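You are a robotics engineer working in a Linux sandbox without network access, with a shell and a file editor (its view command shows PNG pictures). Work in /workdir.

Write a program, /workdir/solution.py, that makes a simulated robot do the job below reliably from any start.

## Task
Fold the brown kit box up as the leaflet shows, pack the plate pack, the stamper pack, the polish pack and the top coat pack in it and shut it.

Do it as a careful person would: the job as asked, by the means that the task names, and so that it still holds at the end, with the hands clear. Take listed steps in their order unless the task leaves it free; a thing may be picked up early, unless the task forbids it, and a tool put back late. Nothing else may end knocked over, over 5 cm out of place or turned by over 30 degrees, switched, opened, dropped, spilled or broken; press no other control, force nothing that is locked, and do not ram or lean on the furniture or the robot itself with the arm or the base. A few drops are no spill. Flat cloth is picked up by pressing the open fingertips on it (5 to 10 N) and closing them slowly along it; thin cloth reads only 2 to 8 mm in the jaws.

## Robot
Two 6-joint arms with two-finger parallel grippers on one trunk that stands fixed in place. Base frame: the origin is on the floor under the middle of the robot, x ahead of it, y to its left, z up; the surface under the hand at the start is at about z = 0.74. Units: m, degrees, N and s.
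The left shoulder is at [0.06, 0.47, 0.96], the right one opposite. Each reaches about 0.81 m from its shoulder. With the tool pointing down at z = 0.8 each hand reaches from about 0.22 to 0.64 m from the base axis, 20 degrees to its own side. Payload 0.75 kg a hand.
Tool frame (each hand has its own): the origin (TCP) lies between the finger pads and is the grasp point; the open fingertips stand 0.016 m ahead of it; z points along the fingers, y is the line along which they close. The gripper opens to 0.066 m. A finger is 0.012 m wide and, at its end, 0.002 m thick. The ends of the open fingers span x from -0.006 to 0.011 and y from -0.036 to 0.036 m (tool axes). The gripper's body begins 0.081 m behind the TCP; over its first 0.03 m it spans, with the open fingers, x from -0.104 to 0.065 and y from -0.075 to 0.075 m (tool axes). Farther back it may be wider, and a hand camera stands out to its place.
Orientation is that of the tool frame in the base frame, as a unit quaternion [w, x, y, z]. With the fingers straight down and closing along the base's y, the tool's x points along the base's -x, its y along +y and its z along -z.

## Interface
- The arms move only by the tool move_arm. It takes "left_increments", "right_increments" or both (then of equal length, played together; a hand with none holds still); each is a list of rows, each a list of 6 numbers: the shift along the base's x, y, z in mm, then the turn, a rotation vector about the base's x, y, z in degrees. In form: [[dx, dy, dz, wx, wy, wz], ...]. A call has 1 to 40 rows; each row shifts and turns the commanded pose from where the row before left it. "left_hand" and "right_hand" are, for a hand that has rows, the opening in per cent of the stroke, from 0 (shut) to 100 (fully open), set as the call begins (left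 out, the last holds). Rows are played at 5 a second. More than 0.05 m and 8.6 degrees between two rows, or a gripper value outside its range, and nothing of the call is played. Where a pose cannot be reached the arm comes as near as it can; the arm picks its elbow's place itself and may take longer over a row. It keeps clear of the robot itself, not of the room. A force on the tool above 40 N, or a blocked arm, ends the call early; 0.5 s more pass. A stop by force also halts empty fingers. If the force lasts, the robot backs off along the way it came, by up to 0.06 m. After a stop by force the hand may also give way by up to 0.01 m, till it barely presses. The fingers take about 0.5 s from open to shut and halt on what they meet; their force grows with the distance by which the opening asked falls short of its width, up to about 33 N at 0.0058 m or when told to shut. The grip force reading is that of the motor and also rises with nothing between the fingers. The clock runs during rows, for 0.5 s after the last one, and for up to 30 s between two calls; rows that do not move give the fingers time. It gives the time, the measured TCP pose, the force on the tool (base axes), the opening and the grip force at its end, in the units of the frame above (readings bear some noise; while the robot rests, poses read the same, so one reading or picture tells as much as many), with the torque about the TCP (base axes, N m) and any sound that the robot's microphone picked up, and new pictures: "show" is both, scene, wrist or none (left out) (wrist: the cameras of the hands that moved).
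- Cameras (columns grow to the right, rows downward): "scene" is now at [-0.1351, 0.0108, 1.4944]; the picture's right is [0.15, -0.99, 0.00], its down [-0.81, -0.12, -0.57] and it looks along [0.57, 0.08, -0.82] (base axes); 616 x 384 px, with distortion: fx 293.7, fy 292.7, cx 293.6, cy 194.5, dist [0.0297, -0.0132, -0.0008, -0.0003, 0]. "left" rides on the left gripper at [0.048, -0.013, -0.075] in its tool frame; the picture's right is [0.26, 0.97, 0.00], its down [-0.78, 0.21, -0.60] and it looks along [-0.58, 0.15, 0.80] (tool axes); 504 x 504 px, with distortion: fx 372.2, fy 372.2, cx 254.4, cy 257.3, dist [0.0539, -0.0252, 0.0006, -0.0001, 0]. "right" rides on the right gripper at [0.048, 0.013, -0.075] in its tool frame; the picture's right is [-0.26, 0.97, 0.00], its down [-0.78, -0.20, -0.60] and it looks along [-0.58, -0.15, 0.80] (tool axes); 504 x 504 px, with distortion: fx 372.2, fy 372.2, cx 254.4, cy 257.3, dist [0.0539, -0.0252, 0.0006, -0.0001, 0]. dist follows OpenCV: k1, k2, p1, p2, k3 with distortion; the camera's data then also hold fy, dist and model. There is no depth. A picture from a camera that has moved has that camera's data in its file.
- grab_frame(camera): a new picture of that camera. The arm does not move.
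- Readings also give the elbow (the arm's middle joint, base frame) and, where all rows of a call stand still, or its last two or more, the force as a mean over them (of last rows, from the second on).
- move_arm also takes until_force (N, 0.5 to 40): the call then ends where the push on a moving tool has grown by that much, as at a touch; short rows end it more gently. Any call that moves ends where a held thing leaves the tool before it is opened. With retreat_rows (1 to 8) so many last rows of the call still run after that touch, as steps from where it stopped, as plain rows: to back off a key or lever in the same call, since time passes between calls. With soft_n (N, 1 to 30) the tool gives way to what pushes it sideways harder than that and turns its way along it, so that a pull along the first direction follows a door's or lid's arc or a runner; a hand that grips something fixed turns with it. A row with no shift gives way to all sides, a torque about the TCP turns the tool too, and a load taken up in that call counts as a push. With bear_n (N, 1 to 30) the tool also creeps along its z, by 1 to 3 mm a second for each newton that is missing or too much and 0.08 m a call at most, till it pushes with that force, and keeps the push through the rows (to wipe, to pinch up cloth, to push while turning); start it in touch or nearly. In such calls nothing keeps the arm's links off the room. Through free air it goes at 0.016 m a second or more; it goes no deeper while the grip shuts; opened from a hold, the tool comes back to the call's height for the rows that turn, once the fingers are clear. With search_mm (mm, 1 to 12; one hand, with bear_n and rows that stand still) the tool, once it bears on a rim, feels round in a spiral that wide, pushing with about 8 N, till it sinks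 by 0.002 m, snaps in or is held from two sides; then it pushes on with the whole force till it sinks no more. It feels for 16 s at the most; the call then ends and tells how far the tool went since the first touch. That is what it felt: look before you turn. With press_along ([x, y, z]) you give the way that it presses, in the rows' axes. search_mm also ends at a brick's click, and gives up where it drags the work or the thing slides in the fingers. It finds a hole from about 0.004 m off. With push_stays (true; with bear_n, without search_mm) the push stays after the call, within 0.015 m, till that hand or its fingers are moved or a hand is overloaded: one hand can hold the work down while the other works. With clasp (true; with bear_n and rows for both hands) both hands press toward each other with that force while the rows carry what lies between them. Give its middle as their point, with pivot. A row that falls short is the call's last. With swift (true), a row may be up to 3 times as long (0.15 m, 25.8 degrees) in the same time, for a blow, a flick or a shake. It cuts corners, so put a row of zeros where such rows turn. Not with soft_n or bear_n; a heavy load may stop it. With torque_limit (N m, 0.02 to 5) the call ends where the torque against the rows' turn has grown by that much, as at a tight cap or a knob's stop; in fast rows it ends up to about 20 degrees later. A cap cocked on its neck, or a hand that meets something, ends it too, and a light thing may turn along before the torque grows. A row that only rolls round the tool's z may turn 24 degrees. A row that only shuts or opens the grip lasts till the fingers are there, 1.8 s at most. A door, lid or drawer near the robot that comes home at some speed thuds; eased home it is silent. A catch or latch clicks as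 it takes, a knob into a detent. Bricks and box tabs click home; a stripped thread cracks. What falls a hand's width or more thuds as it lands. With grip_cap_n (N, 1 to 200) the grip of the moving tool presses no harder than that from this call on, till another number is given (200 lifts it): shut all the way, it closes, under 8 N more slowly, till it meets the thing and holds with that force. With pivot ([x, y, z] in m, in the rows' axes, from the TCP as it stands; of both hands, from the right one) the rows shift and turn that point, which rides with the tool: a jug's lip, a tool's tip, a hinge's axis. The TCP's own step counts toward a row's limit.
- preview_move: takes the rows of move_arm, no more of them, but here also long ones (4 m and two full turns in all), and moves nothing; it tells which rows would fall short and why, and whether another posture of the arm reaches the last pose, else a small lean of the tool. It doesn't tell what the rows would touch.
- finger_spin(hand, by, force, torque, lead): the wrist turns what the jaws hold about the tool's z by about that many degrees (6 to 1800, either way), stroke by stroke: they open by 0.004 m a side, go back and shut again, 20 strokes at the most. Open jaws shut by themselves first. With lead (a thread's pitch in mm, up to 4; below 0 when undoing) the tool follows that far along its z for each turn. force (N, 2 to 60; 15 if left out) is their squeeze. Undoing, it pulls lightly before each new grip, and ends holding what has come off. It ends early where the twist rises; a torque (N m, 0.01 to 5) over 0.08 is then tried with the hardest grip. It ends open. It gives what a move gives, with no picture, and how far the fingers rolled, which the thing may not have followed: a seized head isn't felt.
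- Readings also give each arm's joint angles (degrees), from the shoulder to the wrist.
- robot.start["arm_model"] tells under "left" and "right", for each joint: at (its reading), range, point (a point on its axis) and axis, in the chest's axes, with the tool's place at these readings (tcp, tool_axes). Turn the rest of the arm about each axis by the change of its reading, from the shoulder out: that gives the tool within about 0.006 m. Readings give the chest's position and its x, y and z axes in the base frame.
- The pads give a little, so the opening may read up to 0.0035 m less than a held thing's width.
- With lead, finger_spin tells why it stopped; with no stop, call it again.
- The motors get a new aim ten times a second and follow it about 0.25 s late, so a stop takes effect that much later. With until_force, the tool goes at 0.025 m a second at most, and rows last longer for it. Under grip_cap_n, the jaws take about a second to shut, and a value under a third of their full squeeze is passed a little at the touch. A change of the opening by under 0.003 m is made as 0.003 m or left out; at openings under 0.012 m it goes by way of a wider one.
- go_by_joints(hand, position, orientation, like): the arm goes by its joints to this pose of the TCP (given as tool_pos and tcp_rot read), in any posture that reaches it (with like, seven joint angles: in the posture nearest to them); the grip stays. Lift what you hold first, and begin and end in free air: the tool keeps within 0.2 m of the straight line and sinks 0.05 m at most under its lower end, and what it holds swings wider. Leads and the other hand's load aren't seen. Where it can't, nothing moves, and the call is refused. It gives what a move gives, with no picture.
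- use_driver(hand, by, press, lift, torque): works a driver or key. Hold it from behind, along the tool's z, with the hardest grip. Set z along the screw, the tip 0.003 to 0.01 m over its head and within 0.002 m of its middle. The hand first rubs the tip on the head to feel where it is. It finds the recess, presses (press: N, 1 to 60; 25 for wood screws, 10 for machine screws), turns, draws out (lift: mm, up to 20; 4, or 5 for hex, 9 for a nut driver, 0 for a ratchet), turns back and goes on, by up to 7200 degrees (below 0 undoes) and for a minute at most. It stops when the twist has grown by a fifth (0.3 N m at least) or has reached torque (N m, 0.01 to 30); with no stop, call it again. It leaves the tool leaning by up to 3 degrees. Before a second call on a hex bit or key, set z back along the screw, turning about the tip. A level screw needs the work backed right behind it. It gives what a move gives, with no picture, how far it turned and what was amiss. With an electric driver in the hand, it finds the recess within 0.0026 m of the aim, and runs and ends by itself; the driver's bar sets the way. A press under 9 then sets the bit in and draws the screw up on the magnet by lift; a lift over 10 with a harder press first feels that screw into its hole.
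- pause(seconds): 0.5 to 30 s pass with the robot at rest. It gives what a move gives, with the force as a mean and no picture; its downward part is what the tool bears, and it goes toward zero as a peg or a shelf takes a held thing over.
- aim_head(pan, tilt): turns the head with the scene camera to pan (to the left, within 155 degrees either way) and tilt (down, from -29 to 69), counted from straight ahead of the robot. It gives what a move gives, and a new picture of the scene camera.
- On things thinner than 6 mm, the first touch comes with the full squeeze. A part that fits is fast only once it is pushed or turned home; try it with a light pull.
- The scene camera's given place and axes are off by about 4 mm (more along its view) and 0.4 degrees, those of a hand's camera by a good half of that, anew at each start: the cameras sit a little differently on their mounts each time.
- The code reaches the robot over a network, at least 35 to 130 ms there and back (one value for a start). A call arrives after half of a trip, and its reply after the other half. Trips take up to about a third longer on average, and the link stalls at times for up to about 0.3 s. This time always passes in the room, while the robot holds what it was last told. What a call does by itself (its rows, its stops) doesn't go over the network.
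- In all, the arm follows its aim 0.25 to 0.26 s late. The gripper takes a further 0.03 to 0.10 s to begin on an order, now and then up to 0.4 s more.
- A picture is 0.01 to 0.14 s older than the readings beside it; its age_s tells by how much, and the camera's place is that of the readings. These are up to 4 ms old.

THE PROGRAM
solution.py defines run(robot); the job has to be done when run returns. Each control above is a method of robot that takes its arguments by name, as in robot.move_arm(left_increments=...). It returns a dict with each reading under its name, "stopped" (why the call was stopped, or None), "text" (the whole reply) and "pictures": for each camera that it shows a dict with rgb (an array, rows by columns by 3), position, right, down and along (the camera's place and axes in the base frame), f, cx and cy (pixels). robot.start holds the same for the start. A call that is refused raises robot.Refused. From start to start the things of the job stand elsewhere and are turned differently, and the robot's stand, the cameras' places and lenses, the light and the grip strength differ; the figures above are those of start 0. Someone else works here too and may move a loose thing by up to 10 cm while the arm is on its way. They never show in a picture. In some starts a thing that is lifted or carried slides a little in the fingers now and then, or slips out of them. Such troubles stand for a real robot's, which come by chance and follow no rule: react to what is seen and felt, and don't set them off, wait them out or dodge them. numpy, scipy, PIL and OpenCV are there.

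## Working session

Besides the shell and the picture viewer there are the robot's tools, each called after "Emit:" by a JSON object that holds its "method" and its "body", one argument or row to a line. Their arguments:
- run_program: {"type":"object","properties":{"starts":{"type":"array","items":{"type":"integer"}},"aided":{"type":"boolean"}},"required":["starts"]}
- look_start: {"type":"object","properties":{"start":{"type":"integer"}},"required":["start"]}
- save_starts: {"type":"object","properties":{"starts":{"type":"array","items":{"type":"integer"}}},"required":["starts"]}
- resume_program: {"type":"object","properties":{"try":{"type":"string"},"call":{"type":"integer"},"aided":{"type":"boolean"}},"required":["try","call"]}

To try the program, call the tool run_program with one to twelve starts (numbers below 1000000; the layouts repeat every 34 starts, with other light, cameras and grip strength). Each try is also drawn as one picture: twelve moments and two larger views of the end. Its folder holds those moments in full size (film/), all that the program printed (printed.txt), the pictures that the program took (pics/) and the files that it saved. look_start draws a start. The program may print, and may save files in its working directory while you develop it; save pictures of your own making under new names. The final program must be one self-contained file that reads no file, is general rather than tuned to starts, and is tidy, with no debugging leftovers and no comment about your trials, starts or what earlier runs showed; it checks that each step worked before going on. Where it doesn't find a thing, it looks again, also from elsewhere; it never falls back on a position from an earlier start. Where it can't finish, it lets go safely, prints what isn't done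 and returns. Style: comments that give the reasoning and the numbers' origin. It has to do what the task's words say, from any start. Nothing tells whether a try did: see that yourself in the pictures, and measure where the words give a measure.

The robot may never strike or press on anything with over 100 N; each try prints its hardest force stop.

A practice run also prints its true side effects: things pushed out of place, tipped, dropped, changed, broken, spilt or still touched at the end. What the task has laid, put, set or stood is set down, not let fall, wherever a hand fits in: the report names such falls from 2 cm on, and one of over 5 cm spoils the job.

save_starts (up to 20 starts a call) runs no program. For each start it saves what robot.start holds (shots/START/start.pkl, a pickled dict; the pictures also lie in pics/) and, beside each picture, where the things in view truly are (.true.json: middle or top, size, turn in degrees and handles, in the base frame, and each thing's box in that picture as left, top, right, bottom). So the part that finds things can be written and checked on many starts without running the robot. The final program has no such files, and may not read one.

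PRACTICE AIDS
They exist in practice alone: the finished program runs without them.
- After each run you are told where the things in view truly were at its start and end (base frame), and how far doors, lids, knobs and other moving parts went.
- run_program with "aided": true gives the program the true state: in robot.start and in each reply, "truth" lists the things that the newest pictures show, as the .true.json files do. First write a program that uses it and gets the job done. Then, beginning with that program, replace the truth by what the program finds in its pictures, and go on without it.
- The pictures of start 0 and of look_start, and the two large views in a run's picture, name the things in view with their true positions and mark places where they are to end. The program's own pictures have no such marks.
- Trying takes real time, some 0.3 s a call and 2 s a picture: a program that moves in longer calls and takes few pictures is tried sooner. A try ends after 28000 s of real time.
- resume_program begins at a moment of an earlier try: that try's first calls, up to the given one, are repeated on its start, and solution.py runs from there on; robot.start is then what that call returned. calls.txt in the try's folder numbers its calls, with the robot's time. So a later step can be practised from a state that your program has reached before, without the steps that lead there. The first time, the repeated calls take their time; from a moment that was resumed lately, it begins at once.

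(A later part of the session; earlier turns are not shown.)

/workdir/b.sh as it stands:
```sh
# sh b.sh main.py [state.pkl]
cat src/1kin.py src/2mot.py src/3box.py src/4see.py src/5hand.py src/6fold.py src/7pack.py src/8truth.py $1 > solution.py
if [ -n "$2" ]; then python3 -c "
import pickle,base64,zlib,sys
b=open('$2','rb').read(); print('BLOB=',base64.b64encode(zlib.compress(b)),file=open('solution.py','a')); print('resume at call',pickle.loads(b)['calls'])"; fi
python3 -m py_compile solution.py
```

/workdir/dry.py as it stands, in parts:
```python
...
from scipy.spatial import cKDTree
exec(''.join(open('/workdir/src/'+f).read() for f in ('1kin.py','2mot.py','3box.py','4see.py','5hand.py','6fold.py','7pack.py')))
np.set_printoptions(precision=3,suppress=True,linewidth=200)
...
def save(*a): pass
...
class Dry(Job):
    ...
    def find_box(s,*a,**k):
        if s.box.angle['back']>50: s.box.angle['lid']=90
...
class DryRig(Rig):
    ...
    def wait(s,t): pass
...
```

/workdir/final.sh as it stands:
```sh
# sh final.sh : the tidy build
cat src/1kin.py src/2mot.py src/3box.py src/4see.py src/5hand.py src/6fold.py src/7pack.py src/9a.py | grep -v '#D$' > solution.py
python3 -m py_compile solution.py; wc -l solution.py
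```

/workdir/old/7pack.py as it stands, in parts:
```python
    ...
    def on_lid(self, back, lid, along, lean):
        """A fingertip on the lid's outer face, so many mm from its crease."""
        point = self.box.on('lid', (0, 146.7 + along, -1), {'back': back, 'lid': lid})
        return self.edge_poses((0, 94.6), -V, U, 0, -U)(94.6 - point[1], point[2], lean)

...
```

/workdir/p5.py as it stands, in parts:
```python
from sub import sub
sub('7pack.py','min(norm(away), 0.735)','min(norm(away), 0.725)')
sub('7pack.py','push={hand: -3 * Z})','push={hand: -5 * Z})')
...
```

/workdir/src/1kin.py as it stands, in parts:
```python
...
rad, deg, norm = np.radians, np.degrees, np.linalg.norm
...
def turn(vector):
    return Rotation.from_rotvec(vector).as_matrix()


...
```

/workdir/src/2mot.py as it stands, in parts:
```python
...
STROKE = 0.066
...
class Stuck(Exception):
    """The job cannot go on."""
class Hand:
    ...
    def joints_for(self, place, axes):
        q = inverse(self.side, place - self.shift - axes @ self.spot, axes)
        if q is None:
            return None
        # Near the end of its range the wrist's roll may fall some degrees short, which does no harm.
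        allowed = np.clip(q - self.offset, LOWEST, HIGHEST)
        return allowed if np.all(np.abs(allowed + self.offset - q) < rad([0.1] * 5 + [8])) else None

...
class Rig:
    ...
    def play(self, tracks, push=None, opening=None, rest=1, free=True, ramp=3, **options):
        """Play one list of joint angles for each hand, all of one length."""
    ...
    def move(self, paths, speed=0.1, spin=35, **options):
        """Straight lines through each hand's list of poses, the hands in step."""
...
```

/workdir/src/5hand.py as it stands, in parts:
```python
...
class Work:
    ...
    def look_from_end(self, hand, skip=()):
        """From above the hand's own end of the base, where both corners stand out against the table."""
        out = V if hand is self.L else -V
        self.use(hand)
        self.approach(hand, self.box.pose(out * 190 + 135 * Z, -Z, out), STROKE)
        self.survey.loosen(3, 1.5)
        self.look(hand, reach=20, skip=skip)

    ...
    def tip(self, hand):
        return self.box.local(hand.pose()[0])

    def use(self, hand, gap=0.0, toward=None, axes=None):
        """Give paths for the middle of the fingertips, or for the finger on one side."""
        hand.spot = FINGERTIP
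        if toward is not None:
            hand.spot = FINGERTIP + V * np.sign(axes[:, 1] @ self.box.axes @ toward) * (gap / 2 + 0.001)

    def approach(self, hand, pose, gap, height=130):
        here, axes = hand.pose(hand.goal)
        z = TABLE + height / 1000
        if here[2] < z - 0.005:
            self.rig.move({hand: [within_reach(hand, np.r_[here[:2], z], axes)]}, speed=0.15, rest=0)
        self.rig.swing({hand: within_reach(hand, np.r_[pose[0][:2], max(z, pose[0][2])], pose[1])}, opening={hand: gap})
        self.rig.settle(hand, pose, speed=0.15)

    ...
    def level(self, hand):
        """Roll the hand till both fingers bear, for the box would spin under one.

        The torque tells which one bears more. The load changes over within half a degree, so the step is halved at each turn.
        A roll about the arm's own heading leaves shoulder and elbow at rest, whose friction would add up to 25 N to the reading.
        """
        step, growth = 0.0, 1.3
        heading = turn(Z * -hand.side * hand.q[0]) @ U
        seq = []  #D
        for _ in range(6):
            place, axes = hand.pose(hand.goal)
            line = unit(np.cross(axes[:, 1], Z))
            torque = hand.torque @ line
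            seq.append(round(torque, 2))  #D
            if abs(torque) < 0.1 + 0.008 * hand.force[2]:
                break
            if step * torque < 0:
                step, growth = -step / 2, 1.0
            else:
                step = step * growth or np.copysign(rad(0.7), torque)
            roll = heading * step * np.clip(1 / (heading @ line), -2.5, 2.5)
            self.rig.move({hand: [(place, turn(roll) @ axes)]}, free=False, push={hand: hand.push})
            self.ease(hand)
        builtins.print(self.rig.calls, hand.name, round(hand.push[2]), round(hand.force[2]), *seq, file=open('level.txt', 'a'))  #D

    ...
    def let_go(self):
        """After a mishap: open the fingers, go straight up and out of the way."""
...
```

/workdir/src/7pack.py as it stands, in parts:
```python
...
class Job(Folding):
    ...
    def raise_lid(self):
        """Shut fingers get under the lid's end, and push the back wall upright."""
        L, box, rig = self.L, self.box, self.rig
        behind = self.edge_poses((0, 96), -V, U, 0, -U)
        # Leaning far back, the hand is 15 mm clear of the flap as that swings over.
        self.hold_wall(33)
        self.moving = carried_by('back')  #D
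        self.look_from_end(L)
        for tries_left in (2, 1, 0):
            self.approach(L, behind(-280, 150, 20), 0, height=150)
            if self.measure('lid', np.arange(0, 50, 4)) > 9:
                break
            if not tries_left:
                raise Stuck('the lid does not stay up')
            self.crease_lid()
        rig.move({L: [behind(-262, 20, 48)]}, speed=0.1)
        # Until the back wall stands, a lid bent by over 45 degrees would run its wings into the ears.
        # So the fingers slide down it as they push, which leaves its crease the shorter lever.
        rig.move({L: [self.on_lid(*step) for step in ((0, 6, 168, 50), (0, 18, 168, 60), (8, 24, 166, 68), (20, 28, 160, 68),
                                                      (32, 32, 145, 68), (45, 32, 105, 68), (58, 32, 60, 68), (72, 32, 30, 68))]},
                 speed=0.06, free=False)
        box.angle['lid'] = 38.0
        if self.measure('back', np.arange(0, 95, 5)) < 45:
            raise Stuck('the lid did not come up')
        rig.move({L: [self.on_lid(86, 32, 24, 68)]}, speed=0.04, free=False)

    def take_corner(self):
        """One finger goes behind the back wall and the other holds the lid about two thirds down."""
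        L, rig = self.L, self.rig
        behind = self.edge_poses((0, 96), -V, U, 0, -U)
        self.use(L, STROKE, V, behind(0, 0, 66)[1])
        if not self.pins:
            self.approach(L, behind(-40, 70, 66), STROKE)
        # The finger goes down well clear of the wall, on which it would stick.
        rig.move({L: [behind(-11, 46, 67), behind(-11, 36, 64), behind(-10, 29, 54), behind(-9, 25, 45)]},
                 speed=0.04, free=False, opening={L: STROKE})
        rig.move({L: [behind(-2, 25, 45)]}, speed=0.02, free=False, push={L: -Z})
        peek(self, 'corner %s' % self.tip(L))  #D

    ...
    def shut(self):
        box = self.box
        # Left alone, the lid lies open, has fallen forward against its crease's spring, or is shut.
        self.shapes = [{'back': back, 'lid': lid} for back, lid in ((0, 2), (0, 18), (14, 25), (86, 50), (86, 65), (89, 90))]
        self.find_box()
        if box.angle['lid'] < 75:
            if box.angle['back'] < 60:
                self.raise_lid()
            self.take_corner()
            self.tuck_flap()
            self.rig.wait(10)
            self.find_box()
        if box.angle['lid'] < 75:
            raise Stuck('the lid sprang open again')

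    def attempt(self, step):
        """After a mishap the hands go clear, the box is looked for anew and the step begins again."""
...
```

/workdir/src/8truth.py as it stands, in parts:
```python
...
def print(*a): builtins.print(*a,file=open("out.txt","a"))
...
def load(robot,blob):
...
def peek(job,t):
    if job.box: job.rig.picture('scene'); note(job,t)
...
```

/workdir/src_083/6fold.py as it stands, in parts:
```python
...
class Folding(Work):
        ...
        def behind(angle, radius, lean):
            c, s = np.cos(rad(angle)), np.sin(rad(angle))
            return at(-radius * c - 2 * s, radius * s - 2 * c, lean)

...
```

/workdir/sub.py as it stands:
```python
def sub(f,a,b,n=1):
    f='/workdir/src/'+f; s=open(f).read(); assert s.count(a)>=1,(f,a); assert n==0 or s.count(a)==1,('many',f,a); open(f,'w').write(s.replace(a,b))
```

View /workdir/v/a.png

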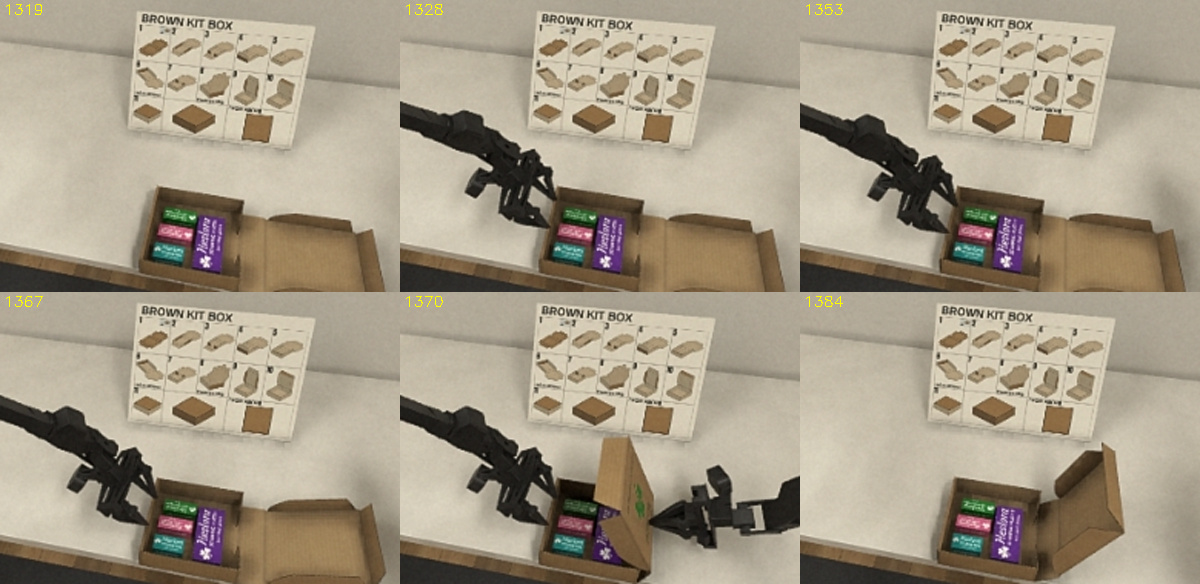

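```bash
cd /workdir; sed -n '405,436p' runs/084_start210/calls.txt | awk '{printf "%s:%s:%s ", $1,$2,substr($4,1,4)}'; echo; sed -n '700,735p' runs/084_start210/calls.txt | awk '{printf "%s:%s:%s ", $1,$2,substr($4,1,4)}'; echo; echo; sed -n '800,840p' runs/084_start204/calls.txt | awk '{printf "%s:%s:%s ", $1,$2,substr($4,1,4)}'; echo; ls runs/084_start210/pics | grep png | sort -n | awk -F_ '($1>400&&$1<480)||($1>700&&$1<790)' | tr '\n' ' '; echo; ls runs/084_start204/pics | grep png | sort -n | awk -F_ '($1>800&&$1<890)' | tr '\n' ' '
cat > src/9p.py <<'EOF'
import numpy as np
def run(robot):
    s = robot.start
    print(s['text'][:200])
    for k in s:
        if k not in ('pictures', 'text', 'truth', 'arm_model'): print(k, s[k])
    r = robot.pause(seconds=0.5)
    print([ (k, r[k]) for k in r if 'force' in k or 'torque' in k])
    for c in ('scene', 'left', 'right'): robot.grab_frame(camera=c)
EOF
cp src/9p.py solution.py
```

```text
405:527.7:move 406:529.4:move 407:529.5:grab 408:531.5:move 409:532.7:move 410:535.1:move 411:537.0:move 412:543.6:move 413:553.3:paus 414:556.3:move 415:559.1:move 416:561.9:move 417:564.4:move 418:565.4:move 419:566.7:move 420:570.1:move 421:571.4:move 422:574.3:move 423:575.8:move 424:582.5:move 425:592.1:paus 426:594.3:move 427:595.1:go_b 428:596.0:go_b 429:597.0:move 430:598.8:move 431:601.3:move 432:604.1:move 433:606.1:move 434:607.2:move 435:608.4:move 436:609.4:move 
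700:1011.2:move 701:1012.2:move 702:1013.0:move 703:1013.9:move 704:1014.7:move 705:1017.5:move 706:1018.6:move 707:1019.4:move 708:1020.4:move 709:1021.7:move 710:1023.1:move 711:1024.1:move 712:1026.6:move 713:1027.7:move 714:1028.7:move 715:1030.5:move 716:1031.6:move 717:1033.4:move 718:1034.6:move 719:1036.3:move 720:1036.4:grab 721:1037.5:move 722:1038.5:move 723:1039.5:move 724:1040.6:move 725:1041.4:go_b 726:1042.3:go_b 727:1043.7:move 728:1044.7:move 729:1046.4:move 730:1051.1:move 731:1052.5:move 732:1053.5:move 733:1054.9:move 734:1057.6:move 735:1057.8:grab 

800:1114.1:move 801:1115.0:move 802:1116.0:move 803:1117.0:move 804:1117.9:move 805:1120.1:move 806:1120.9:move 807:1120.9:grab 808:1122.3:move 809:1123.2:move 810:1124.2:move 811:1125.2:move 812:1126.4:move 813:1127.3:move 814:1128.3:move 815:1129.2:move 816:1130.2:move 817:1131.2:move 818:1132.1:move 819:1133.1:move 820:1136.9:move 821:1138.0:move 822:1139.6:move 823:1141.2:move 824:1141.2:grab 825:1142.3:move 826:1143.3:move 827:1144.3:move 828:1145.5:move 829:1146.3:go_b 830:1147.1:go_b 831:1148.4:move 832:1149.4:move 833:1150.8:move 834:1154.3:move 835:1155.7:move 836:1156.7:move 837:1158.2:move 838:1162.8:move 839:1162.9:grab 840:1168.0:move 
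401_right.png 409_scene.png 411_scene.png 426_scene.png 438_left.png 479_left.png 721_right.png 760_right.png 775_scene.png 779_scene.png 781_scene.png 
827_right.png 828_right.png 835_scene.png 839_scene.png 848_scene.png 865_left.png 880_scene.png 884_scene.png 887_scene.png 
```

Emit:
{"method": "resume_program", "body": {
  "try": "084_start210",
  "call": 1330,
  "aided": true
}}

```text
start 210: the program ran to its end; ended at 1869 s after 4 calls; force stops 1, the hardest at 40 N; side effects: kit box front is still touched; kit box roll is still touched; kit box lid is still touched; kit box flap is still touched; picture: runs/085_start210/film.png
truly, at the start (base frame, m): brown kit box middle [0.452, 0.07, 0.741], turned 176.0 degrees; plate pack middle [0.5, -0.42, 0.749], turned 10.0 degrees; brown kit box inside top [0.452, 0.069, 0.742], turned 176.0 degrees; stamper pack middle [0.34, -0.271, 0.755], turned 136.0 degrees; polish pack middle [0.663, 0.323, 0.753], turned 82.0 degrees; top coat pack middle [0.383, 0.379, 0.753], turned -170.0 degrees; brown kit box right front ear middle [0.344, 0.199, 0.741], turned to 0.0 degrees (shut 90.0, open 0.0); brown kit box front wall middle [0.461, 0.19, 0.741], turned to -0.0 degrees (shut 90.0, open 0.0); brown kit box wall top middle [0.463, 0.218, 0.741], turned to -0.0 degrees (shut 90.0, open 0.0); brown kit box inner wall middle [0.465, 0.246, 0.741], turned to 0.0 degrees (shut 90.0, open 0.0); brown kit box right side middle [0.336, 0.078, 0.741], turned to 0.0 degrees (shut 90.0, open 0.0); brown kit box right lid wing middle [0.327, -0.164, 0.741], turned to 0.0 degrees (shut 90.0, open 0.0); brown kit box left front ear middle [0.577, 0.183, 0.741], turned to -0.0 degrees (shut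 90.0, open 0.0); brown kit box right back ear middle [0.328, -0.042, 0.741], turned to 0.0 degrees (shut 90.0, open 0.0); brown kit box lid middle [0.436, -0.167, 0.741], turned to -0.0 degrees (shut 90.0, open 0.0); brown kit box left side middle [0.569, 0.062, 0.741], turned to -0.0 degrees (shut 90.0, open 0.0)
truly, at the end (base frame, m): brown kit box middle [0.344, 0.011, 0.741], turned -180.0 degrees; stamper pack middle [0.295, 0.056, 0.755], turned -90.0 degrees; brown kit box wall top middle [0.344, 0.103, 0.793], turned to 88.3 degrees (shut 90.0, open 0.0); brown kit box front wall middle [0.344, 0.106, 0.767], turned to 90.3 degrees (shut 90.0, open 0.0); brown kit box inner wall middle [0.344, 0.101, 0.767], turned to 90.9 degrees (shut 90.0, open 0.0); brown kit box lid flap middle [0.344, 0.094, 0.861], turned to 74.1 degrees (shut 90.0, open 0.0); brown kit box lid middle [0.344, -0.001, 0.835], turned to 61.4 degrees (shut 90.0, open 0.0); brown kit box back wall middle [0.344, -0.083, 0.767], turned to 91.1 degrees (shut 90.0, open 0.0); brown kit box left lid wing middle [0.429, 0.012, 0.818], turned to 97.5 degrees (shut 90.0, open 0.0); brown kit box right lid wing middle [0.258, 0.011, 0.818], turned to 94.4 degrees (shut 90.0, open 0.0); brown kit box right side middle [0.253, 0.011, 0.767], turned to 90.3 degrees (shut 90.0, open 0.0); box leaflet middle [0.746, 0.016, 0.873], turned -88.0 degrees
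truly, parts that move: brown kit box right front ear turns from 90 (shut) to 0 (open) degrees: 0 at the start, -27.7 to 145.6 on the way, 89.8 at the end; brown kit box front wall turns from 90 (shut) to 0 (open) degrees: -0 at the start, -0 to 90.5 on the way, 90.3 at the end; brown kit box wall top turns from 90 (shut) to 0 (open) degrees: -0 at the start, -0.2 to 99.7 on the way, 88.3 at the end; brown kit box inner wall turns from 90 (shut) to 0 (open) degrees: 0 at the start, 0 to 106.2 on the way, 90.9 at the end; brown kit box right side turns from 90 (shut) to 0 (open) degrees: 0 at the start, -0.6 to 149.5 on the way, 90.3 at the end; brown kit box right lid wing turns from 90 (shut) to 0 (open) degrees: 0 at the start, 0 to 158.6 on the way, 94.4 at the end; brown kit box left front ear turns from 90 (shut) to 0 (open) degrees: -0 at the start, -30 to 150.6 on the way, 89.8 at the end; brown kit box right back ear turns from 90 (shut) to 0 (open) degrees: 0 at the start, -27.7 to 158.9 on the way, 115.7 at the end
clock: 1867.0
left_tool_pos: [0.3387, 0.1109, 0.8036]
left_tcp_rot: [-0.201, -0.654, 0.703, -0.196]
left_contact_force: [1.3, 0.5, 15.4]
left_wrist_torque: [-0.13, -0.04, -0.21]
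left_finger_gap: 0.065
stopped None
clock 1867.0
left_tool_pos [0.3387, 0.1109, 0.8036]
left_tcp_rot [-0.201, -0.654, 0.703, -0.196]
left_contact_force [1.3, 0.5, 15.4]
left_wrist_torque [-0.13, -0.04, -0.21]
left_finger_gap 0.0659
left_finger_force 0.1
left_joint angles [41.5, 26.5, 0.0, 113.6, 56.2, 30.5, 80.0]
left_elbow [0.2001, 0.346, 1.2019]
right_tool_pos [0.3484, -0.0641, 0.8361]
right_tcp_rot [-0.011, -0.005, 0.905, 0.426]
right_contact_force [-12.6, -17.2, 27.3]
right_wrist_torque [-0.69, 0.64, 0.09]
right_finger_gap 0.0633
right_finger_force 0.1
right_joint angles [40.7, 28.6, 0.0, 111.8, 86.8, 37.0, -33.2]
right_elbow [0.2091, -0.342, 1.195]
right joints allow a turn about the tool's z of [210.0, -140.0]
chest position [-0.0007, -0.0002, 0.9599]
chest axes [[1.0, 0.0, 0.0008], [0.0, 1.0, 0.0003], [-0.0008, -0.0003, 1.0]]
head pan, tilt [11.8, 45.5]
stops so far 1, the hardest at 40 N
[('left_contact_force', [1.0, 0.4, 15.6]), ('left_mean force', [0.55, 0.78, 15.44]), ('left_wrist_torque', [-0.15, -0.1, -0.14]), ('left_finger_force', 0.2), ('right_contact_force', [-12.4, -16.7, 26.8]), ('right_mean force', [-12.14, -16.88, 27.4]), ('right_wrist_torque', [-0.66, 0.63, 0.14]), ('right_finger_force', 0.0)]
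```

```bash
cd /workdir; sh final.sh; ls runs/085_start210/pics; python3 - <<'EOF'
import cv2,glob,numpy as np
fs=sorted(glob.glob('/workdir/runs/085_start210/pics/*.png'))
print(fs)
s=[f for f in fs if 'scene' in f][-1]; r=[f for f in fs if 'right' in f][-1]
a=cv2.resize(cv2.imread(s)[160:300,260:420],(576,504),interpolation=cv2.INTER_CUBIC)
cv2.imwrite('/workdir/v/a.png',np.hstack([a,cv2.imread(r)]))
EOF
```

```text
1787 solution.py
1402_scene.json
1402_scene.png
1403_left.json
1403_left.png
1404_right.json
1404_right.png
['/workdir/runs/085_start210/pics/1402_scene.png', '/workdir/runs/085_start210/pics/1403_left.png', '/workdir/runs/085_start210/pics/1404_right.png']
```

View /workdir/v/a.png

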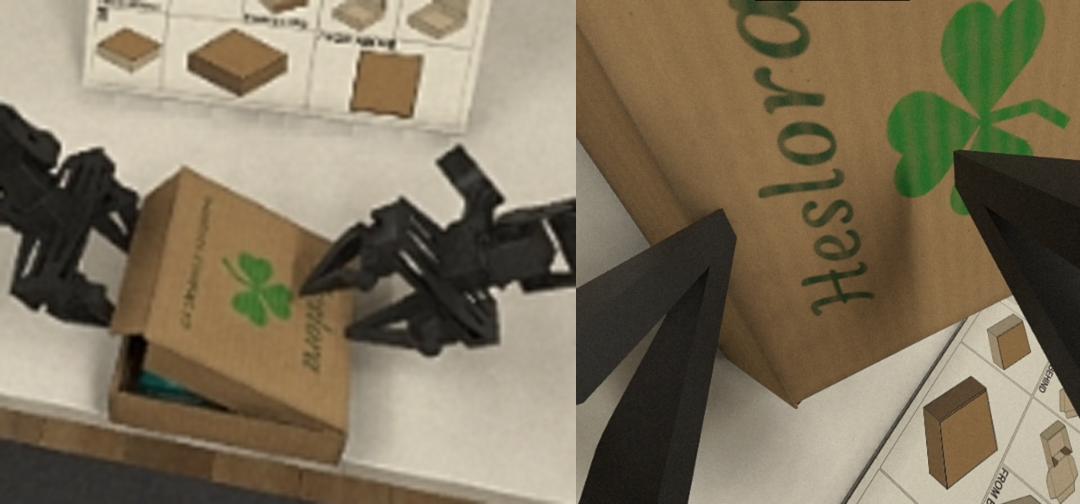

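```bash
cd /workdir; grep -h "corner" runs/08[03]_start*/out.txt runs/079_start*/out.txt | cut -c1-110; cat tr.py; head -3 runs/083_start199/trace.txt | cut -c1-300
```

```text
1465 corner [ 15.6 109.4  33.9] back=69/91 lid=38/45 flap=70/68 fbe=90/110 nbe=90/109 | 382 24 1 / 385 25 4
1271 corner [  3.9 105.5  28.1] back=68/91 lid=38/57 flap=70/71 fbe=90/113 nbe=90/113 | 364 13 -2 / 356 17 -1
1344 corner [  8.3 103.6  30.4] front=90/90 back=70/91 lid=38/55 flap=70/75 fbe=90/113 nbe=90/113 | 359 12 -0 
1166 corner [  4.4 103.   27.4] back=72/91 lid=38/59 flap=70/-54 fbe=90/98 nbe=90/99 | 356 26 -2 / 345 24 -2
1208 corner [ -0.9 102.3  22.4]  | 358 36 -1 / 345 33 0
1248 corner [ -1.5 100.4  20.8] lid=65/75 | 359 57 -2 / 347 56 -1
1288 corner [ -0.7 101.6  22.3]  | 363 78 -1 / 350 77 0
1292 corner [  5.5 105.3  29.3] back=68/91 lid=38/55 flap=70/72 fbe=90/111 nbe=90/110 | 365 10 -0 / 355 5 0
1350 corner [  4.8 103.7  29.9] back=70/91 lid=38/56 fbe=90/108 nbe=90/108 | 361 12 -1 / 344 12 -1
1433 corner [  8.7 102.8  38. ] back=68/0 lid=38/138 fbe=90/135 fw=94/150 nw=94/150 | 361 7 -0 / 358 6 3
1288 corner [  6.3 103.3  29.3] back=70/91 lid=38/56 fbe=90/108 nbe=90/108 | 360 7 1 / 347 4 1
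1407 corner [  8.4 102.3  29.6] back=69/91 lid=38/56 flap=70/72 fbe=90/109 nbe=90/109 | 365 15 1 / 361 17 2
1207 corner [  5.5 103.4  30.6] back=67/91 lid=38/55 fbe=90/106 nbe=90/106 | 362 -14 1 / 357 -13 1
1236 corner [  4.  105.1  28.5] back=69/91 lid=38/57 flap=70/72 fbe=90/113 nbe=90/113 | 361 9 -1 / 354 5 -2
1332 corner [ -1.  105.3  25.4] back=69/91 lid=38/64 fbe=90/100 nbe=90/100
1309 corner [  1.3 105.2  27.5] back=70/91 lid=38/58 fbe=90/106 nbe=90/106
1184 corner [  3.3 105.   26. ] back=70/91 lid=38/62 fbe=90/102 nbe=90/102 | 364 18 1 / 358 14 1
1340 corner [  5.3 106.2  25.4] back=67/91 lid=38/61
1367 corner [  0.8 100.9  27.2] back=69/91 lid=38/62 fbe=90/100 nbe=90/100
1225 corner [  4.8 105.5  24.5] back=69/90 lid=38/63
1434 corner [  4.3 101.   27. ] back=69/91 lid=38/62 fbe=90/101 nbe=90/101
1361 corner [  4.3 105.   27. ] top=90/93 inner=90/86 back=68/91 lid=38/59 fbe=90/108 nbe=90/107 | 363 14 0 / 
1307 corner [  0.9 106.6  27.3] back=68/91 lid=38/58 fbe=90/102 nbe=90/105
1200 corner [  6.  105.   29.1] back=71/91 lid=38/58 fbe=90/110 nbe=90/110 | 361 7 1 / 355 0 1
1353 corner [  3.3 106.   26.3] back=68/91 lid=38/60 nbe=90/93
1225 corner [  2.5 106.7  24.8] back=66/91 lid=38/63 fbe=90/98 nbe=90/98
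1256 corner [  0.4 104.1  28.4] back=67/91 lid=38/58 flap=70 fbe=90/108 nbe=90/104 | 356 -7 1 / 343 -11 1
1354 corner [  5.9 102.5  29.7] front=90/90 back=72/91 lid=38/54 flap=70/49 | 375 17 0 / 375 20 0
1395 corner [ 1.4 98.4 26.4] lid=65/70 | 378 62 14 / 371 66 2
1436 corner [12.6 99.  53. ] back=86/91 lid=65/89 | 367 105 18 / 368 101 5
1544 corner [ 0.8 99.8 27. ] back=68/91 lid=38/62 fbe=90/97 nbe=90/97 | 387 18 0 / 377 13 -1
1239 corner [  5.5 104.2  25.8] back=70/91 lid=38/62 fbe=90/107 nbe=90/107 | 364 12 -1 / 349 12 -2
1324 corner [  2.1 103.9  27.9] back=69/91 lid=38/58 flap=70/69 fbe=90/111 nbe=90/111 | 364 11 -1 / 357 2 -2
1477 corner [  8.  106.2  28.9] back=70/91 lid=38/57 flap=70 fbe=90/112 nbe=90/112 | 365 10 1 / 358 10 1
1512 corner [ 2.5 97.6 22.6] back=86/87 lid=50/74 | 369 10 0 / 360 12 1
1417 corner [  3.2 103.4  29.4] back=68/91 lid=38/56 fbe=90/104 nbe=90/105 | 363 16 0 / 353 12 0
1409 corner [  2.5 103.8  26.2] back=70/91 lid=38/62 fbe=90/110 nbe=90/110
1521 corner [  3.6 106.4  27.9] back=69/91 lid=38/57 flap=70 fbe=90/112 nbe=90/112 | 361 14 -1 / 352 10 -1
1714 corner [  2.8 105.   26.6] back=69/91 lid=38/62 fbe=90/104 nbe=90/104 | 368 10 -1 / 351 4 -1
1305 corner [  4.2 100.6  26.7] back=70/91 lid=38/62
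# python3 tr.py run a b [l|r] : compact trace
import sys,glob,re
d=glob.glob('runs/'+sys.argv[1]+'*')[0]; a,b=int(sys.argv[2]),int(sys.argv[3]); w=sys.argv[4] if len(sys.argv)>4 else 'lr'
for l in open(d+'/trace.txt'):
    n=int(l.split()[0])
    if a<=n<=b:
        o=[str(n)]
        for h,p,g,u,F,gap in re.findall(r'([lr]) \[(.*?)\] g\[(.*?)\] p\[(.*?)\] f\[.*?\] F\[(.*?)\] gap(\S+)',l):
            f=lambda s:','.join('%.0f'%float(x) for x in s.replace(',',' ').split())
            if h in w: o.append(f'{h} {f(p)} g{f(g)} p{f(u)} F{f(F)} o{float(gap):.0f}')
        print(' '.join(o).replace('-0,','0,').replace('-0 ','0 ').replace(' p0,0,0',''))
1 3.0 l [268.4 522.4 990. ] g[ 1.6 -2.4 -0. ] p[0. 0. 0.] f[-0.3 -0.   0. ] F[5.8, 1.0, 3.3] gap66.0 0.2 r [ 268.4 -517.4  990.9] g[ 1.6 -2.6 -0.9] p[0. 0. 0.] f[-0.6  0.   0. ] F[7.0, 0.5, 3.8] gap66.0 0.0
3 6.5 l [268.2 522.5 989.7] g[ 1.8 -2.5  0.3] p[0. 0. 0.] f[-0.4 -0.2  0. ] F[5.4, 1.7, 3.2] gap66.0 0.0 r [ 331.4 -220.4  917.4] g[-1.4  0.4  2.6] p[0. 0. 0.] f[-0.4 -0.2  0.1] F[-8.1, -7.0, -1.2] gap66.0 0.1
6 10.1 l [267.9 522.4 989.2] g[ 2.1 -2.4  0.8] p[0. 0. 0.] f[-0.5 -0.2  0. ] F[5.5, 0.5, 1.7] gap66.0 0.0 r [ 400.1 -198.6  879.1] g[-0.1 -1.4  0.9] p[0. 0. 0.] f[ 1.   0.7 -0. ] F[-8.9, -5.5, -0.3] gap66.0 0.0
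```

```bash
cd /workdir; cat > t33.py <<'EOF'
import glob,pickle,re,sys,numpy as np
np.set_printoptions(precision=1,suppress=True,linewidth=200)
for d in sorted(glob.glob('runs/%s_start*'%sys.argv[1])):
    saves=[(int(l.split()[0]),l.split()[3]) for l in open(d+'/out.txt') if ' SAVE ' in l]
    out=[]
    for l in open(d+'/trace.txt'):
        c=int(l.split()[0])
        for m,h in zip(re.finditer(r'p\[([^\]]*)\] f\[[^\]]*\] F\[([^\]]*)\]',l),'lr'):
            F=np.array(m.group(2).split(','),float); p=np.array(m.group(1).split(),float)
            if np.linalg.norm(F)>float(sys.argv[2]): out.append((next((n for k,n in saves if k>=c),'?'),c,h,round(np.linalg.norm(F)),round(p[2])))
    by={}
    for s,c,h,f,p in out: by.setdefault((s,h),[]).append((f,c,p))
    print(d[-3:],'; '.join('%s %s n%d max%s'%(s,h,len(v),max(v)) for (s,h),v in by.items()))
EOF
python3 t33.py 083 31.5
```

```text
183 far_side r n1 max(32, 210, -38); near_side l n1 max(33, 273, -28); front_ears r n3 max(34, 349, -19); front_wall r n1 max(34, 389, -19); back_wall l n5 max(33, 712, -30); far_wing l n3 max(34, 992, -26); flap l n1 max(32, 1023, -30); centre_tray l n2 max(32, 1074, -30)
184 far_side r n4 max(35, 250, -38); near_side l n2 max(32, 323, -19); front_ears r n1 max(34, 402, -20); front_wall r n1 max(37, 441, -20); back_wall l n3 max(33, 795, -26); near_wing r n4 max(34, 848, -27); far_wing l n3 max(35, 934, -37); centre_tray l n1 max(35, 1042, -33)
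187 near_side l n1 max(32, 293, -27); front_ears r n2 max(33, 408, -18); front_wall r n1 max(32, 446, -20); back_wall l n3 max(35, 688, -29); near_wing r n3 max(34, 792, -26); far_wing l n4 max(33, 872, -27); centre_tray l n1 max(32, 958, -35)
192 far_side r n15 max(36, 314, -34); near_side l n1 max(35, 350, -22); front_ears r n2 max(35, 436, -19); front_wall r n1 max(32, 513, -17); back_ears l n1 max(36, 598, -30); back_wall l n7 max(37, 789, -30); near_wing r n1 max(33, 929, -26); far_wing l n3 max(34, 1027, -30); centre_tray l n1 max(34, 1105, -32)
193 far_side r n1 max(32, 266, -39); near_side l n4 max(33, 352, -23); front_ears r n2 max(36, 420, -20); front_wall r n1 max(32, 461, -28); back_ears l n2 max(34, 588, -38); back_wall l n3 max(35, 715, -28); near_wing r n3 max(33, 945, -29); far_wing l n1 max(32, 1001, -33); centre_tray l n1 max(34, 1129, -38)
194 near_side l n1 max(33, 302, -27); front_ears r n6 max(38, 392, -27); front_wall r n1 max(32, 445, -19); back_ears l n1 max(33, 567, -35); back_wall l n6 max(40, 719, -29); near_wing r n1 max(32, 833, -26); far_wing l n2 max(33, 906, -37); centre_tray l n1 max(36, 997, -31)
195 far_side l n1 max(32, 275, -38); near_side r n3 max(34, 390, -22); front_ears l n2 max(34, 458, -19); back_ears r n1 max(32, 624, -31); back_wall r n3 max(36, 762, -29); near_wing l n1 max(33, 870, -26); far_wing r n8 max(36, 1082, -28); flap r n2 max(35, 1138, -25); centre_tray r n1 max(32, 1201, -30)
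196 far_side r n30 max(33, 365, -32); near_side l n2 max(34, 407, -21); front_ears r n1 max(37, 481, -18); back_ears l n1 max(35, 644, -38); back_wall l n16 max(36, 863, -28); far_wing l n5 max(34, 1025, -28); centre_tray l n1 max(32, 1114, -36)
197 near_side r n2 max(35, 330, -24); front_ears l n3 max(35, 401, -19); back_wall r n5 max(35, 718, -30); near_wing l n1 max(32, 858, -31); far_wing r n2 max(37, 955, -29); centre_tray r n1 max(33, 1063, -29)
198 near_side l n3 max(33, 331, -21); front_ears r n3 max(33, 406, -18); front_wall r n1 max(34, 445, -21); back_ears l n1 max(32, 569, -31); back_wall l n3 max(32, 705, -29); near_wing r n2 max(35, 794, -35); far_wing l n3 max(33, 888, -26)
199 far_side l n4 max(33, 276, -38); front_ears l n1 max(32, 473, -30); front_wall l n1 max(32, 521, -28); back_wall r n7 max(34, 860, -27); near_wing l n2 max(32, 926, -26); far_wing r n2 max(36, 999, -23); flap r n4 max(34, 1051, -26); centre_tray r n3 max(35, 1098, -35)
200 near_side l n3 max(33, 301, -22); front_ears r n1 max(33, 372, -20); front_wall r n2 max(35, 418, -20); back_wall l n4 max(35, 710, -31); far_wing l n3 max(35, 921, -28); flap l n2 max(33, 959, -28); centre_tray l n1 max(32, 1001, -38)
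```

```bash
cd /workdir; python3 tr.py 083_start194 700 724 l; grep -E "^7[0-2][0-9] " runs/083_start194/level.txt; echo; python3 tr.py 083_start192 775 795 l;  grep -E "^7[7-9][0-9] " runs/083_start192/level.txt; echo; for s in 183 194 199 200 196; do c=$(grep corner runs/083_start$s/out.txt | cut -d' ' -f1); python3 tr.py 083_start$s $((c-6)) $c r; grep corner runs/083_start$s/out.txt; done
```

```text
701 l 371,-48,755 g-3,-2,0 F1,-1,4 o66
702 l 369,-48,755 g-1,-2,0 F-1,1,3 o66
703 l 368,-47,754 g0,-3,1 F-2,2,4 o66
705 l 371,-49,743 g-3,-1,-2 F-8,12,5 o66
706 l 372,-50,743 g-4,0,-5 F-6,9,6 o66
707 l 372,-50,743 g-4,0,-2 F7,-11,-1 o66
708 l 372,-49,743 g-4,-1,-2 p0,0,-12 F7,-11,9 o66
709 l 371,-47,744 g-4,-3,-2 p0,0,-24 F7,-15,20 o66
710 l 371,-46,744 g-4,-4,-3 p0,0,-30 F4,-12,24 o65
711 l 371,-44,744 g-3,-6,-3 p0,0,-35 F1,-8,28 o65
712 l 370,-44,744 g-3,-6,-3 p0,0,-29 F-5,3,26 o65
713 l 371,-44,744 g-3,-6,-3 p0,0,-29 F-5,1,32 o66
714 l 371,-44,744 g-3,-6,-3 p0,0,-29 F-3,-4,28 o66
715 l 371,-44,744 g-3,-6,-3 p0,0,-29 F-7,3,34 o66
716 l 371,-44,744 g-3,-6,-3 p0,0,-29 F-4,-1,27 o65
717 l 371,-44,743 g-3,-6,-2 p0,0,-29 F-7,3,33 o66
718 l 370,-44,743 g-3,-6,-2 p0,0,-29 F-6,3,27 o65
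719 l 371,-44,743 g-3,-6,-2 p0,0,-29 F-13,12,36 o66
720 l 371,-44,743 g-3,-6,-2 p0,0,-29 F-4,-1,29 o66
721 l 371,-44,743 g-3,-6,-2 p0,0,-29 F-4,-2,30 o66
722 l 371,-44,743 g-3,-6,-2 p0,0,-29 F-4,-2,29 o66
724 l 370,-44,743 g-3,-6,-2 p0,-2,-29 F0,-2,30 o66
720 left -29 29 0.69 0.69 0.56 0.65 -0.14
724 left -29 30 -0.06

775 l 354,-50,742 g0,-2,-1 p0,0,-30 F7,-18,26 o66
776 l 354,-50,742 g0,-2,-1 p0,0,-30 F8,-18,25 o66
777 l 354,-50,742 g0,-2,-1 p0,0,-30 F7,-16,26 o66
778 l 354,-50,742 g0,-2,-1 p0,0,-30 F6,-16,25 o66
779 l 354,-50,742 g0,-2,-1 p0,0,-30 F6,-17,25 o66
780 l 354,-50,742 g-1,-2,-1 p0,0,-30 F5,-15,26 o66
781 l 354,-50,742 g-1,-2,-1 p0,0,-30 F6,-14,25 o66
782 l 354,-50,742 g-1,-2,-1 p0,0,-30 F4,-14,25 o66
783 l 354,-50,742 g-1,-2,-1 p0,0,-30 F5,-14,25 o66
784 l 354,-50,742 g-1,-2,-1 p0,0,-30 F5,-13,26 o66
785 l 354,-50,742 g-1,-2,-1 p0,0,-30 F4,-13,24 o66
786 l 354,-50,742 g-1,-2,-1 p0,0,-30 F4,-13,25 o66
788 l 354,-50,742 g-1,-2,-1 p0,-2,-30 F4,-9,26 o66
789 l 354,-50,742 g-1,-2,-1 p0,-2,-30 F-11,11,34 o66
790 l 354,-49,742 g-1,-2,-1 p0,-2,-30 F2,-5,27 o66
791 l 354,-50,742 g-1,-2,-1 p0,-2,-30 F2,-6,27 o66
792 l 354,-49,742 g-1,-2,-1 p0,-2,-30 F2,-4,27 o66
793 l 354,-49,742 g-1,-2,-1 p0,-2,-30 F2,-4,27 o66
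794 l 354,-49,741 g-1,-2,-1 p0,-2,-30 F2,-4,28 o66
795 l 354,-49,741 g-1,-2,-1 p0,-2,-30 F0,-5,28 o66
790 left -30 27 0.54 -0.21

1326 r 373,-351,758 g-3,2,2 F-6,2,5 o0
1327 r 366,-100,819 g1,3,1 F-6,-6,6 o0
1329 r 367,-81,816 g0,2,-1 F-7,-6,7 o0
1330 r 366,-98,766 g2,1,-1 F-1,-2,-4 o66
1331 r 367,-97,765 g1,7,0 p0,0,-1 F-10,-16,10 o66
1332 corner [ -1.  105.3  25.4] back=69/91 lid=38/64 fbe=90/100 nbe=90/100
1219 r 372,-344,759 g-5,-2,1 F-6,0,6 o0
1220 r 371,-98,820 g-5,5,0 F-6,-6,6 o0
1222 r 372,-81,815 g-6,5,-1 F-7,-6,6 o0
1223 r 371,-96,768 g-5,3,-3 F0,-3,-5 o66
1224 r 371,-94,764 g-5,7,0 p0,0,-1 F-7,-8,5 o66
1225 corner [  4.8 105.5  24.5] back=69/90 lid=38/63
1347 r 387,-99,794 g-2,2,-1 p0,2,-16 F1,2,15 o66
1348 r 388,-100,794 g-2,2,0 p0,2,-16 F0,2,16 o66
1350 r 387,-100,794 g-2,2,0 p0,2,-16 F1,1,16 o66
1351 r 387,-100,794 g-2,2,0 p0,2,-16 F1,2,16 o66
1352 r 388,-100,794 g-2,2,0 p0,2,-16 F1,1,15 o66
1353 corner [  3.3 106.   26.3] back=68/91 lid=38/60 nbe=90/93
1219 r 371,-344,759 g-1,0,1 F-7,2,5 o0
1220 r 368,-95,819 g-2,4,1 F-5,-5,5 o0
1222 r 368,-77,815 g-2,4,-1 F-6,-6,6 o0
1223 r 369,-94,767 g-2,3,-2 F0,-2,-5 o66
1224 r 369,-92,765 g-3,9,0 p0,0,-1 F-10,-15,9 o65
1225 corner [  2.5 106.7  24.8] back=66/91 lid=38/63 fbe=90/98 nbe=90/98
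1355 r 367,-346,757 g-4,2,3 F-5,2,5 o0
1356 r 365,-94,819 g-2,3,1 F-4,-4,5 o0
1358 r 366,-76,815 g-3,2,0 F-5,-6,6 o0
1359 r 365,-92,767 g-2,1,-2 F-1,-2,-2 o66
1360 r 367,-91,767 g-4,7,-2 p0,0,-1 F-10,-16,12 o66
1361 corner [  4.3 105.   27. ] top=90/93 inner=90/86 back=68/91 lid=38/59 fbe=90/108 nbe=90/107 | 363 14 0 / 355 10 0
```

```bash
cd /workdir; cat > /tmp/ed.py <<'EOF'
import sys; sys.path.insert(0,'/workdir')
from sub import sub
sub('5hand.py',"""            roll = heading * step * np.clip(1 / (heading @ line), -2.5, 2.5)
            self.rig.move({hand: [(place, turn(roll) @ axes)]}, free=False, push={hand: hand.push})
""","""            rolled = hand.joints_for(place, turn(heading * step * np.clip(1 / (heading @ line), -2.5, 2.5)) @ axes)
            if rolled is None:
                break
            # What little these two have to move is not driven through their dead band.
            hand.goal = np.r_[hand.goal[0], rolled[1:3], hand.goal[3:]]
            self.rig.play({hand: [rolled]}, free=False, push={hand: hand.push})
""")
sub('7pack.py',"""        self.look_from_end(L)
        for tries_left in (2, 1, 0):
""","""        # A lid that has fallen back only part of the way stands where the hand would look from.
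        if box.angle['back'] < 10:
            self.look_from_end(L)
        self.use(L)
        for tries_left in (2, 1, 0):
""")
sub('7pack.py',"""        rig.move({L: [self.on_lid(86, 32, 24, 68)]}, speed=0.04, free=False)
""","""        rig.move({L: [self.on_lid(86, 32, 24, 68), self.on_lid(86, 32, 28, 36)]}, speed=0.04, free=False)
""")
sub('7pack.py',"""        self.use(L, STROKE, V, behind(0, 0, 66)[1])
        if not self.pins:
            self.approach(L, behind(-40, 70, 66), STROKE)
        # The finger goes down well clear of the wall, on which it would stick.
        rig.move({L: [behind(-11, 46, 67), behind(-11, 36, 64), behind(-10, 29, 54), behind(-9, 25, 45)]},
                 speed=0.04, free=False, opening={L: STROKE})
        rig.move({L: [behind(-2, 25, 45)]}, speed=0.02, free=False, push={L: -Z})
""","""        self.use(L, STROKE, V, behind(0, 0, 36)[1])
        if not self.pins:
            self.approach(L, behind(-40, 80, 36), STROKE)
        # The wall follows the lid back, so the leading finger stays far enough ahead for the other to pass it by 15 mm.
        rig.move({L: [behind(-22, 62, 36), behind(-22, 42, 38)]}, speed=0.04, free=False, opening={L: STROKE})
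        peek(self, 'passed %s' % self.tip(L))  #D
        if self.tip(L)[2] > 52:
            raise Stuck('the finger did not get behind the back wall')
        rig.move({L: [behind(-18, 25, 45)]}, speed=0.04, free=False, rest=0)
        rig.move({L: [behind(-2, 25, 45)]}, speed=0.02, free=False, push={L: -Z})
""")
sub('7pack.py',"""        # Left alone, the lid lies open, has fallen forward against its crease's spring, or is shut.
        self.shapes = [{'back': back, 'lid': lid} for back, lid in ((0, 2), (0, 18), (14, 25), (86, 50), (86, 65), (89, 90))]
""","""        # Left alone, the lid lies open, hangs back or has fallen forward against the creases' spring, or is shut.
        self.shapes = [{'back': back, 'lid': lid} for back, lid in ((0, 2), (0, 18), (12, 24), (24, 27), (36, 29), (48, 33),
                                                                    (62, 38), (76, 44), (86, 50), (86, 65), (89, 90))]
""")
sub('7pack.py',"            if box.angle['back'] < 60:\n","            if box.angle['back'] < 70:\n")
EOF
python3 /tmp/ed.py; cat t5.py | head -60; cat src/9h.py
```

```text
from dry import *
for edge in (.19,.32):
  for mirror in (-1,):
    job=make(edge,mirror,.42,.05)
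    try:
        for n in 'straighten far_side near_side front_ears front_wall back_ears back_wall near_wing far_wing flap'.split():
            tag(n); getattr(job,n)()
        tag('mid'); job.hold_floor((max(0.36, job.edge + 0.085), 0.0)); job.park(job.F,job.L)
        tag('shut'); job.shut()
    except Stuck as e: print(TAG,e)
    report()
def run(robot):
    job = Job(robot)
    job.find_blank()
    for name in PACKS:
        try:
            where = job.locate(name); hand = job.hand_at(where)
            if name != 'stamper':
                away = unit(np.r_[0.66, 0.0] + [0, -0.1*hand.side*(name=='top coat')] )
                goal = np.r_[shoulder(hand.side)[:2] + away * (0.68 if name!='top coat' else 0.72) + [0, 0.12*hand.side*(name!='top coat')], rad(0), 0]
                print(name, 'carry', job.carry(name, where, goal, 38))
                where = job.locate(name)
            where = job.look_over(hand, name, where, HIGH_VIEWS)
            where = job.look_over(hand, name, where, LOW_VIEWS)
            a = true_pack(job, name); c = job.rig.calls
            job.draw_near(hand, name, where); job.park(hand); job.rig.picture('scene'); job.rig.wait(.5)
            w = job.locate(name)
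            print(c, name, a, '->', true_pack(job, name), 'dist', round(norm(where[:2]-shoulder(hand.side)[:2]),3), round(norm(w[:2]-shoulder(hand.side)[:2]),3))
        except Stuck as e:
            print('STUCK', name, e); job.let_go()
```

```bash
cd /workdir; cat > src/9i.py <<'EOF'
def run(robot):
    job = Job(robot)
    if robot.start['clock'] > 1: job = load(robot, BLOB)
    kind = int(round(robot.start['left_tool_pos'][0] * 1e4)) % 3
    def upset():
        print('KIND', kind)
        if kind:
            job.find_box(); job.raise_lid()
            if kind == 2: job.take_corner()
            job.let_go(); job.rig.wait(3); peek(job, 'upset')
    steps = [job.find_blank, job.clear_table, job.straighten, job.far_side, job.near_side, job.front_ears, job.front_wall, job.back_ears, job.back_wall,
             job.near_wing, job.far_wing, job.flap, job.centre_tray, job.pack_all, upset, job.shut]
    for number, step in enumerate(steps):
        if number < getattr(job, 'done', 0): continue
        try:
            job.attempt(step)
            job.done = number + 1; save(job, step.__name__)
        except Stuck as trouble:
            print('Stopped', trouble, step.__name__)
            return
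EOF
sh b.sh src/9i.py; sed -n 1,80p dry.py; python3 t5.py 2>&1 | tail -40
```

```text
"""Kinematic dry run: reach and clearances.  from dry import *; job=make(edge,mirror); ...; report()"""
import pickle,sys
from scipy.spatial import cKDTree
exec(''.join(open('/workdir/src/'+f).read() for f in ('1kin.py','2mot.py','3box.py','4see.py','5hand.py','6fold.py','7pack.py')))
np.set_printoptions(precision=3,suppress=True,linewidth=200)
def note(*a): pass
def save(*a): pass
TRUE={}
def peek(*a): pass
def note_pry(*a): pass
def log_pack(*a): pass
LAST={}
def note_pack(*a): pass
def dump(*a): pass
def log_reply(*a): pass
def true_angle(*a): return 0
def blk(x,y,z,s=12):
    g=np.stack(np.meshgrid(*[np.linspace(a,b,max(2,int((b-a)/s)+1)) for a,b in (x,y,z)]),-1).reshape(-1,3); return g
BODY=np.vstack([blk((-45,25),(-78,78),(-108,-75)),blk((-104,-45),(-40,40),(-140,-80)),blk((40,65),(-28,28),(-95,-60)),blk((-30,30),(-30,30),(-210,-108),20)])
def fingers(g):
    o=[]
    for d in np.arange(0,92,5.):
        k=min(d,66)/66
        for s in(1,-1):
            for x in np.linspace(-2.5-32*k,7.5+17*k,4):
                for y in (g/2+.07*d,g/2+2+.42*min(d,70)): o.append((x,s*y,16-d))
    return np.array(o)
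def cloud(h,q,g):
    p,R,pts,_=chain(h.side,q); f=fingers(g*1000)
    arm=np.vstack([np.linspace(pts[0],pts[2],12),np.linspace(pts[2],pts[3],12)])
    return p+f/1000@R.T, p+BODY/1000@R.T, arm
LOG={}; WH={}; TAG=['']
def low(k,v):
    d=LOG.setdefault(TAG[0],{})
    if v<d.get(k,1e9):
        f=sys._getframe(); w=[]
        while f:
            if f.f_code.co_filename=='<string>' and f.f_code.co_name not in('play','move','swing','settle','<listcomp>'): w.append(f.f_code.co_name)
            f=f.f_back
        WH[TAG[0],k]='/'.join(w[:2])
    d[k]=min(d.get(k,1e9),v)
def tag(t): TAG[0]=t
def check(job):
    c={h:cloud(h,h.q,h.gap) for h in job.rig.hands.values()}; a,b=c.values()
    A,B=np.vstack(a[:2]),np.vstack(b[:2]); tA,tB=cKDTree(A),cKDTree(B)
    low('hands',1000*min(tA.query(B)[0].min(),tA.query(b[2])[0].min()-.033,tB.query(a[2])[0].min()-.033,cKDTree(a[2]).query(b[2])[0].min()-.066))
    for h,(f,body,arm) in c.items():
        n='F' if h is job.F else 'L'; P=np.vstack([f,body])
        low('table',1000*(min(body[:,2].min(),arm[:,2].min()-.033)-TABLE))
        d=np.maximum(P[:,0]-.15,P[:,2]-.89); low('deck',1000*d.min())
        s=(np.abs(P[:,1]-.1)<.35)&(P[:,2]<TABLE+.22)
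        if s.any(): low('leaflet',1000*(job.edge+.42+.25*(P[s,2]-TABLE)-P[s,0]).min())
        low('J'+n,deg(min((h.q-LOWEST).min(),(HIGHEST-h.q).min())))
        Q=job.box.local(P)
        for name,ang in job.box.angle.items():
            m,sh=job.box.placing(name)
            if abs(m[2,2])>.99 and sh[2]<5 or name in job.moving: continue
            q=(Q-sh)@m; e=np.maximum((q[:,:2]@HULLS[name][:,:2].T+HULLS[name][:,2]).max(1),0); dd=np.hypot(e,q[:,2]).min()
            if dd<12: low(n+':'+name,dd)
class Dry(Job):
    moving=()
    def look(s,*a,**k): return None
    def find_box(s,*a,**k):
        if s.box.angle['back']>50: s.box.angle['lid']=90
    def slide(s,*a):
        m=s.moving; s.moving=list(PANELS); r=Job.slide(s,*a); s.moving=m; return r
    def pinch(s,h): h.gap=0; return True
    def feel_down(s,hand,pose,d): s.rig.move({hand:[pose]}); return True
    def expect_box(s): pass
    def level(s,h): pass
    def bear(s,*a): pass
    def lid_angle(s): return 90
    def pry(s,hand,at,inward,force,width,top): s.rig.move({hand:[at(-5,0,6),at(0,0,11),at(width-np.sqrt(width**2-top**2),top,20)]})
    def land(s,hand,pose,height,*a,**k): s.rig.move({hand:[(np.r_[pose[0][:2],TABLE+height/1000],pose[1])]}); return height
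    def measure(s,name,angles,*a,**k): s.box.angle[name]=s.box.angle[name] if 'ear' in name.split() else {"top":52,"back":80,"lid":20}.get(name,85); return s.box.angle[name]
class DryRig(Rig):
    def play(s,tracks,push=None,opening=None,**k):
        for h,g in (opening or {}).items(): h.gap=g if k.get("grip_cap_n")!=18 else .0055
        for i in range(len(next(iter(tracks.values())))):
            for h,t in tracks.items():
    held [   0.    -172.886    0.921]
Traceback (most recent call last):
  File "/workdir/t5.py", line 7, in <module>
    tag(n); getattr(job,n)()
            ~~~~~~~~~~~~~~^^
  File "<string>", line 1469, in back_ears
  File "<string>", line 1458, in hold_wall
KeyError: 'count'
```

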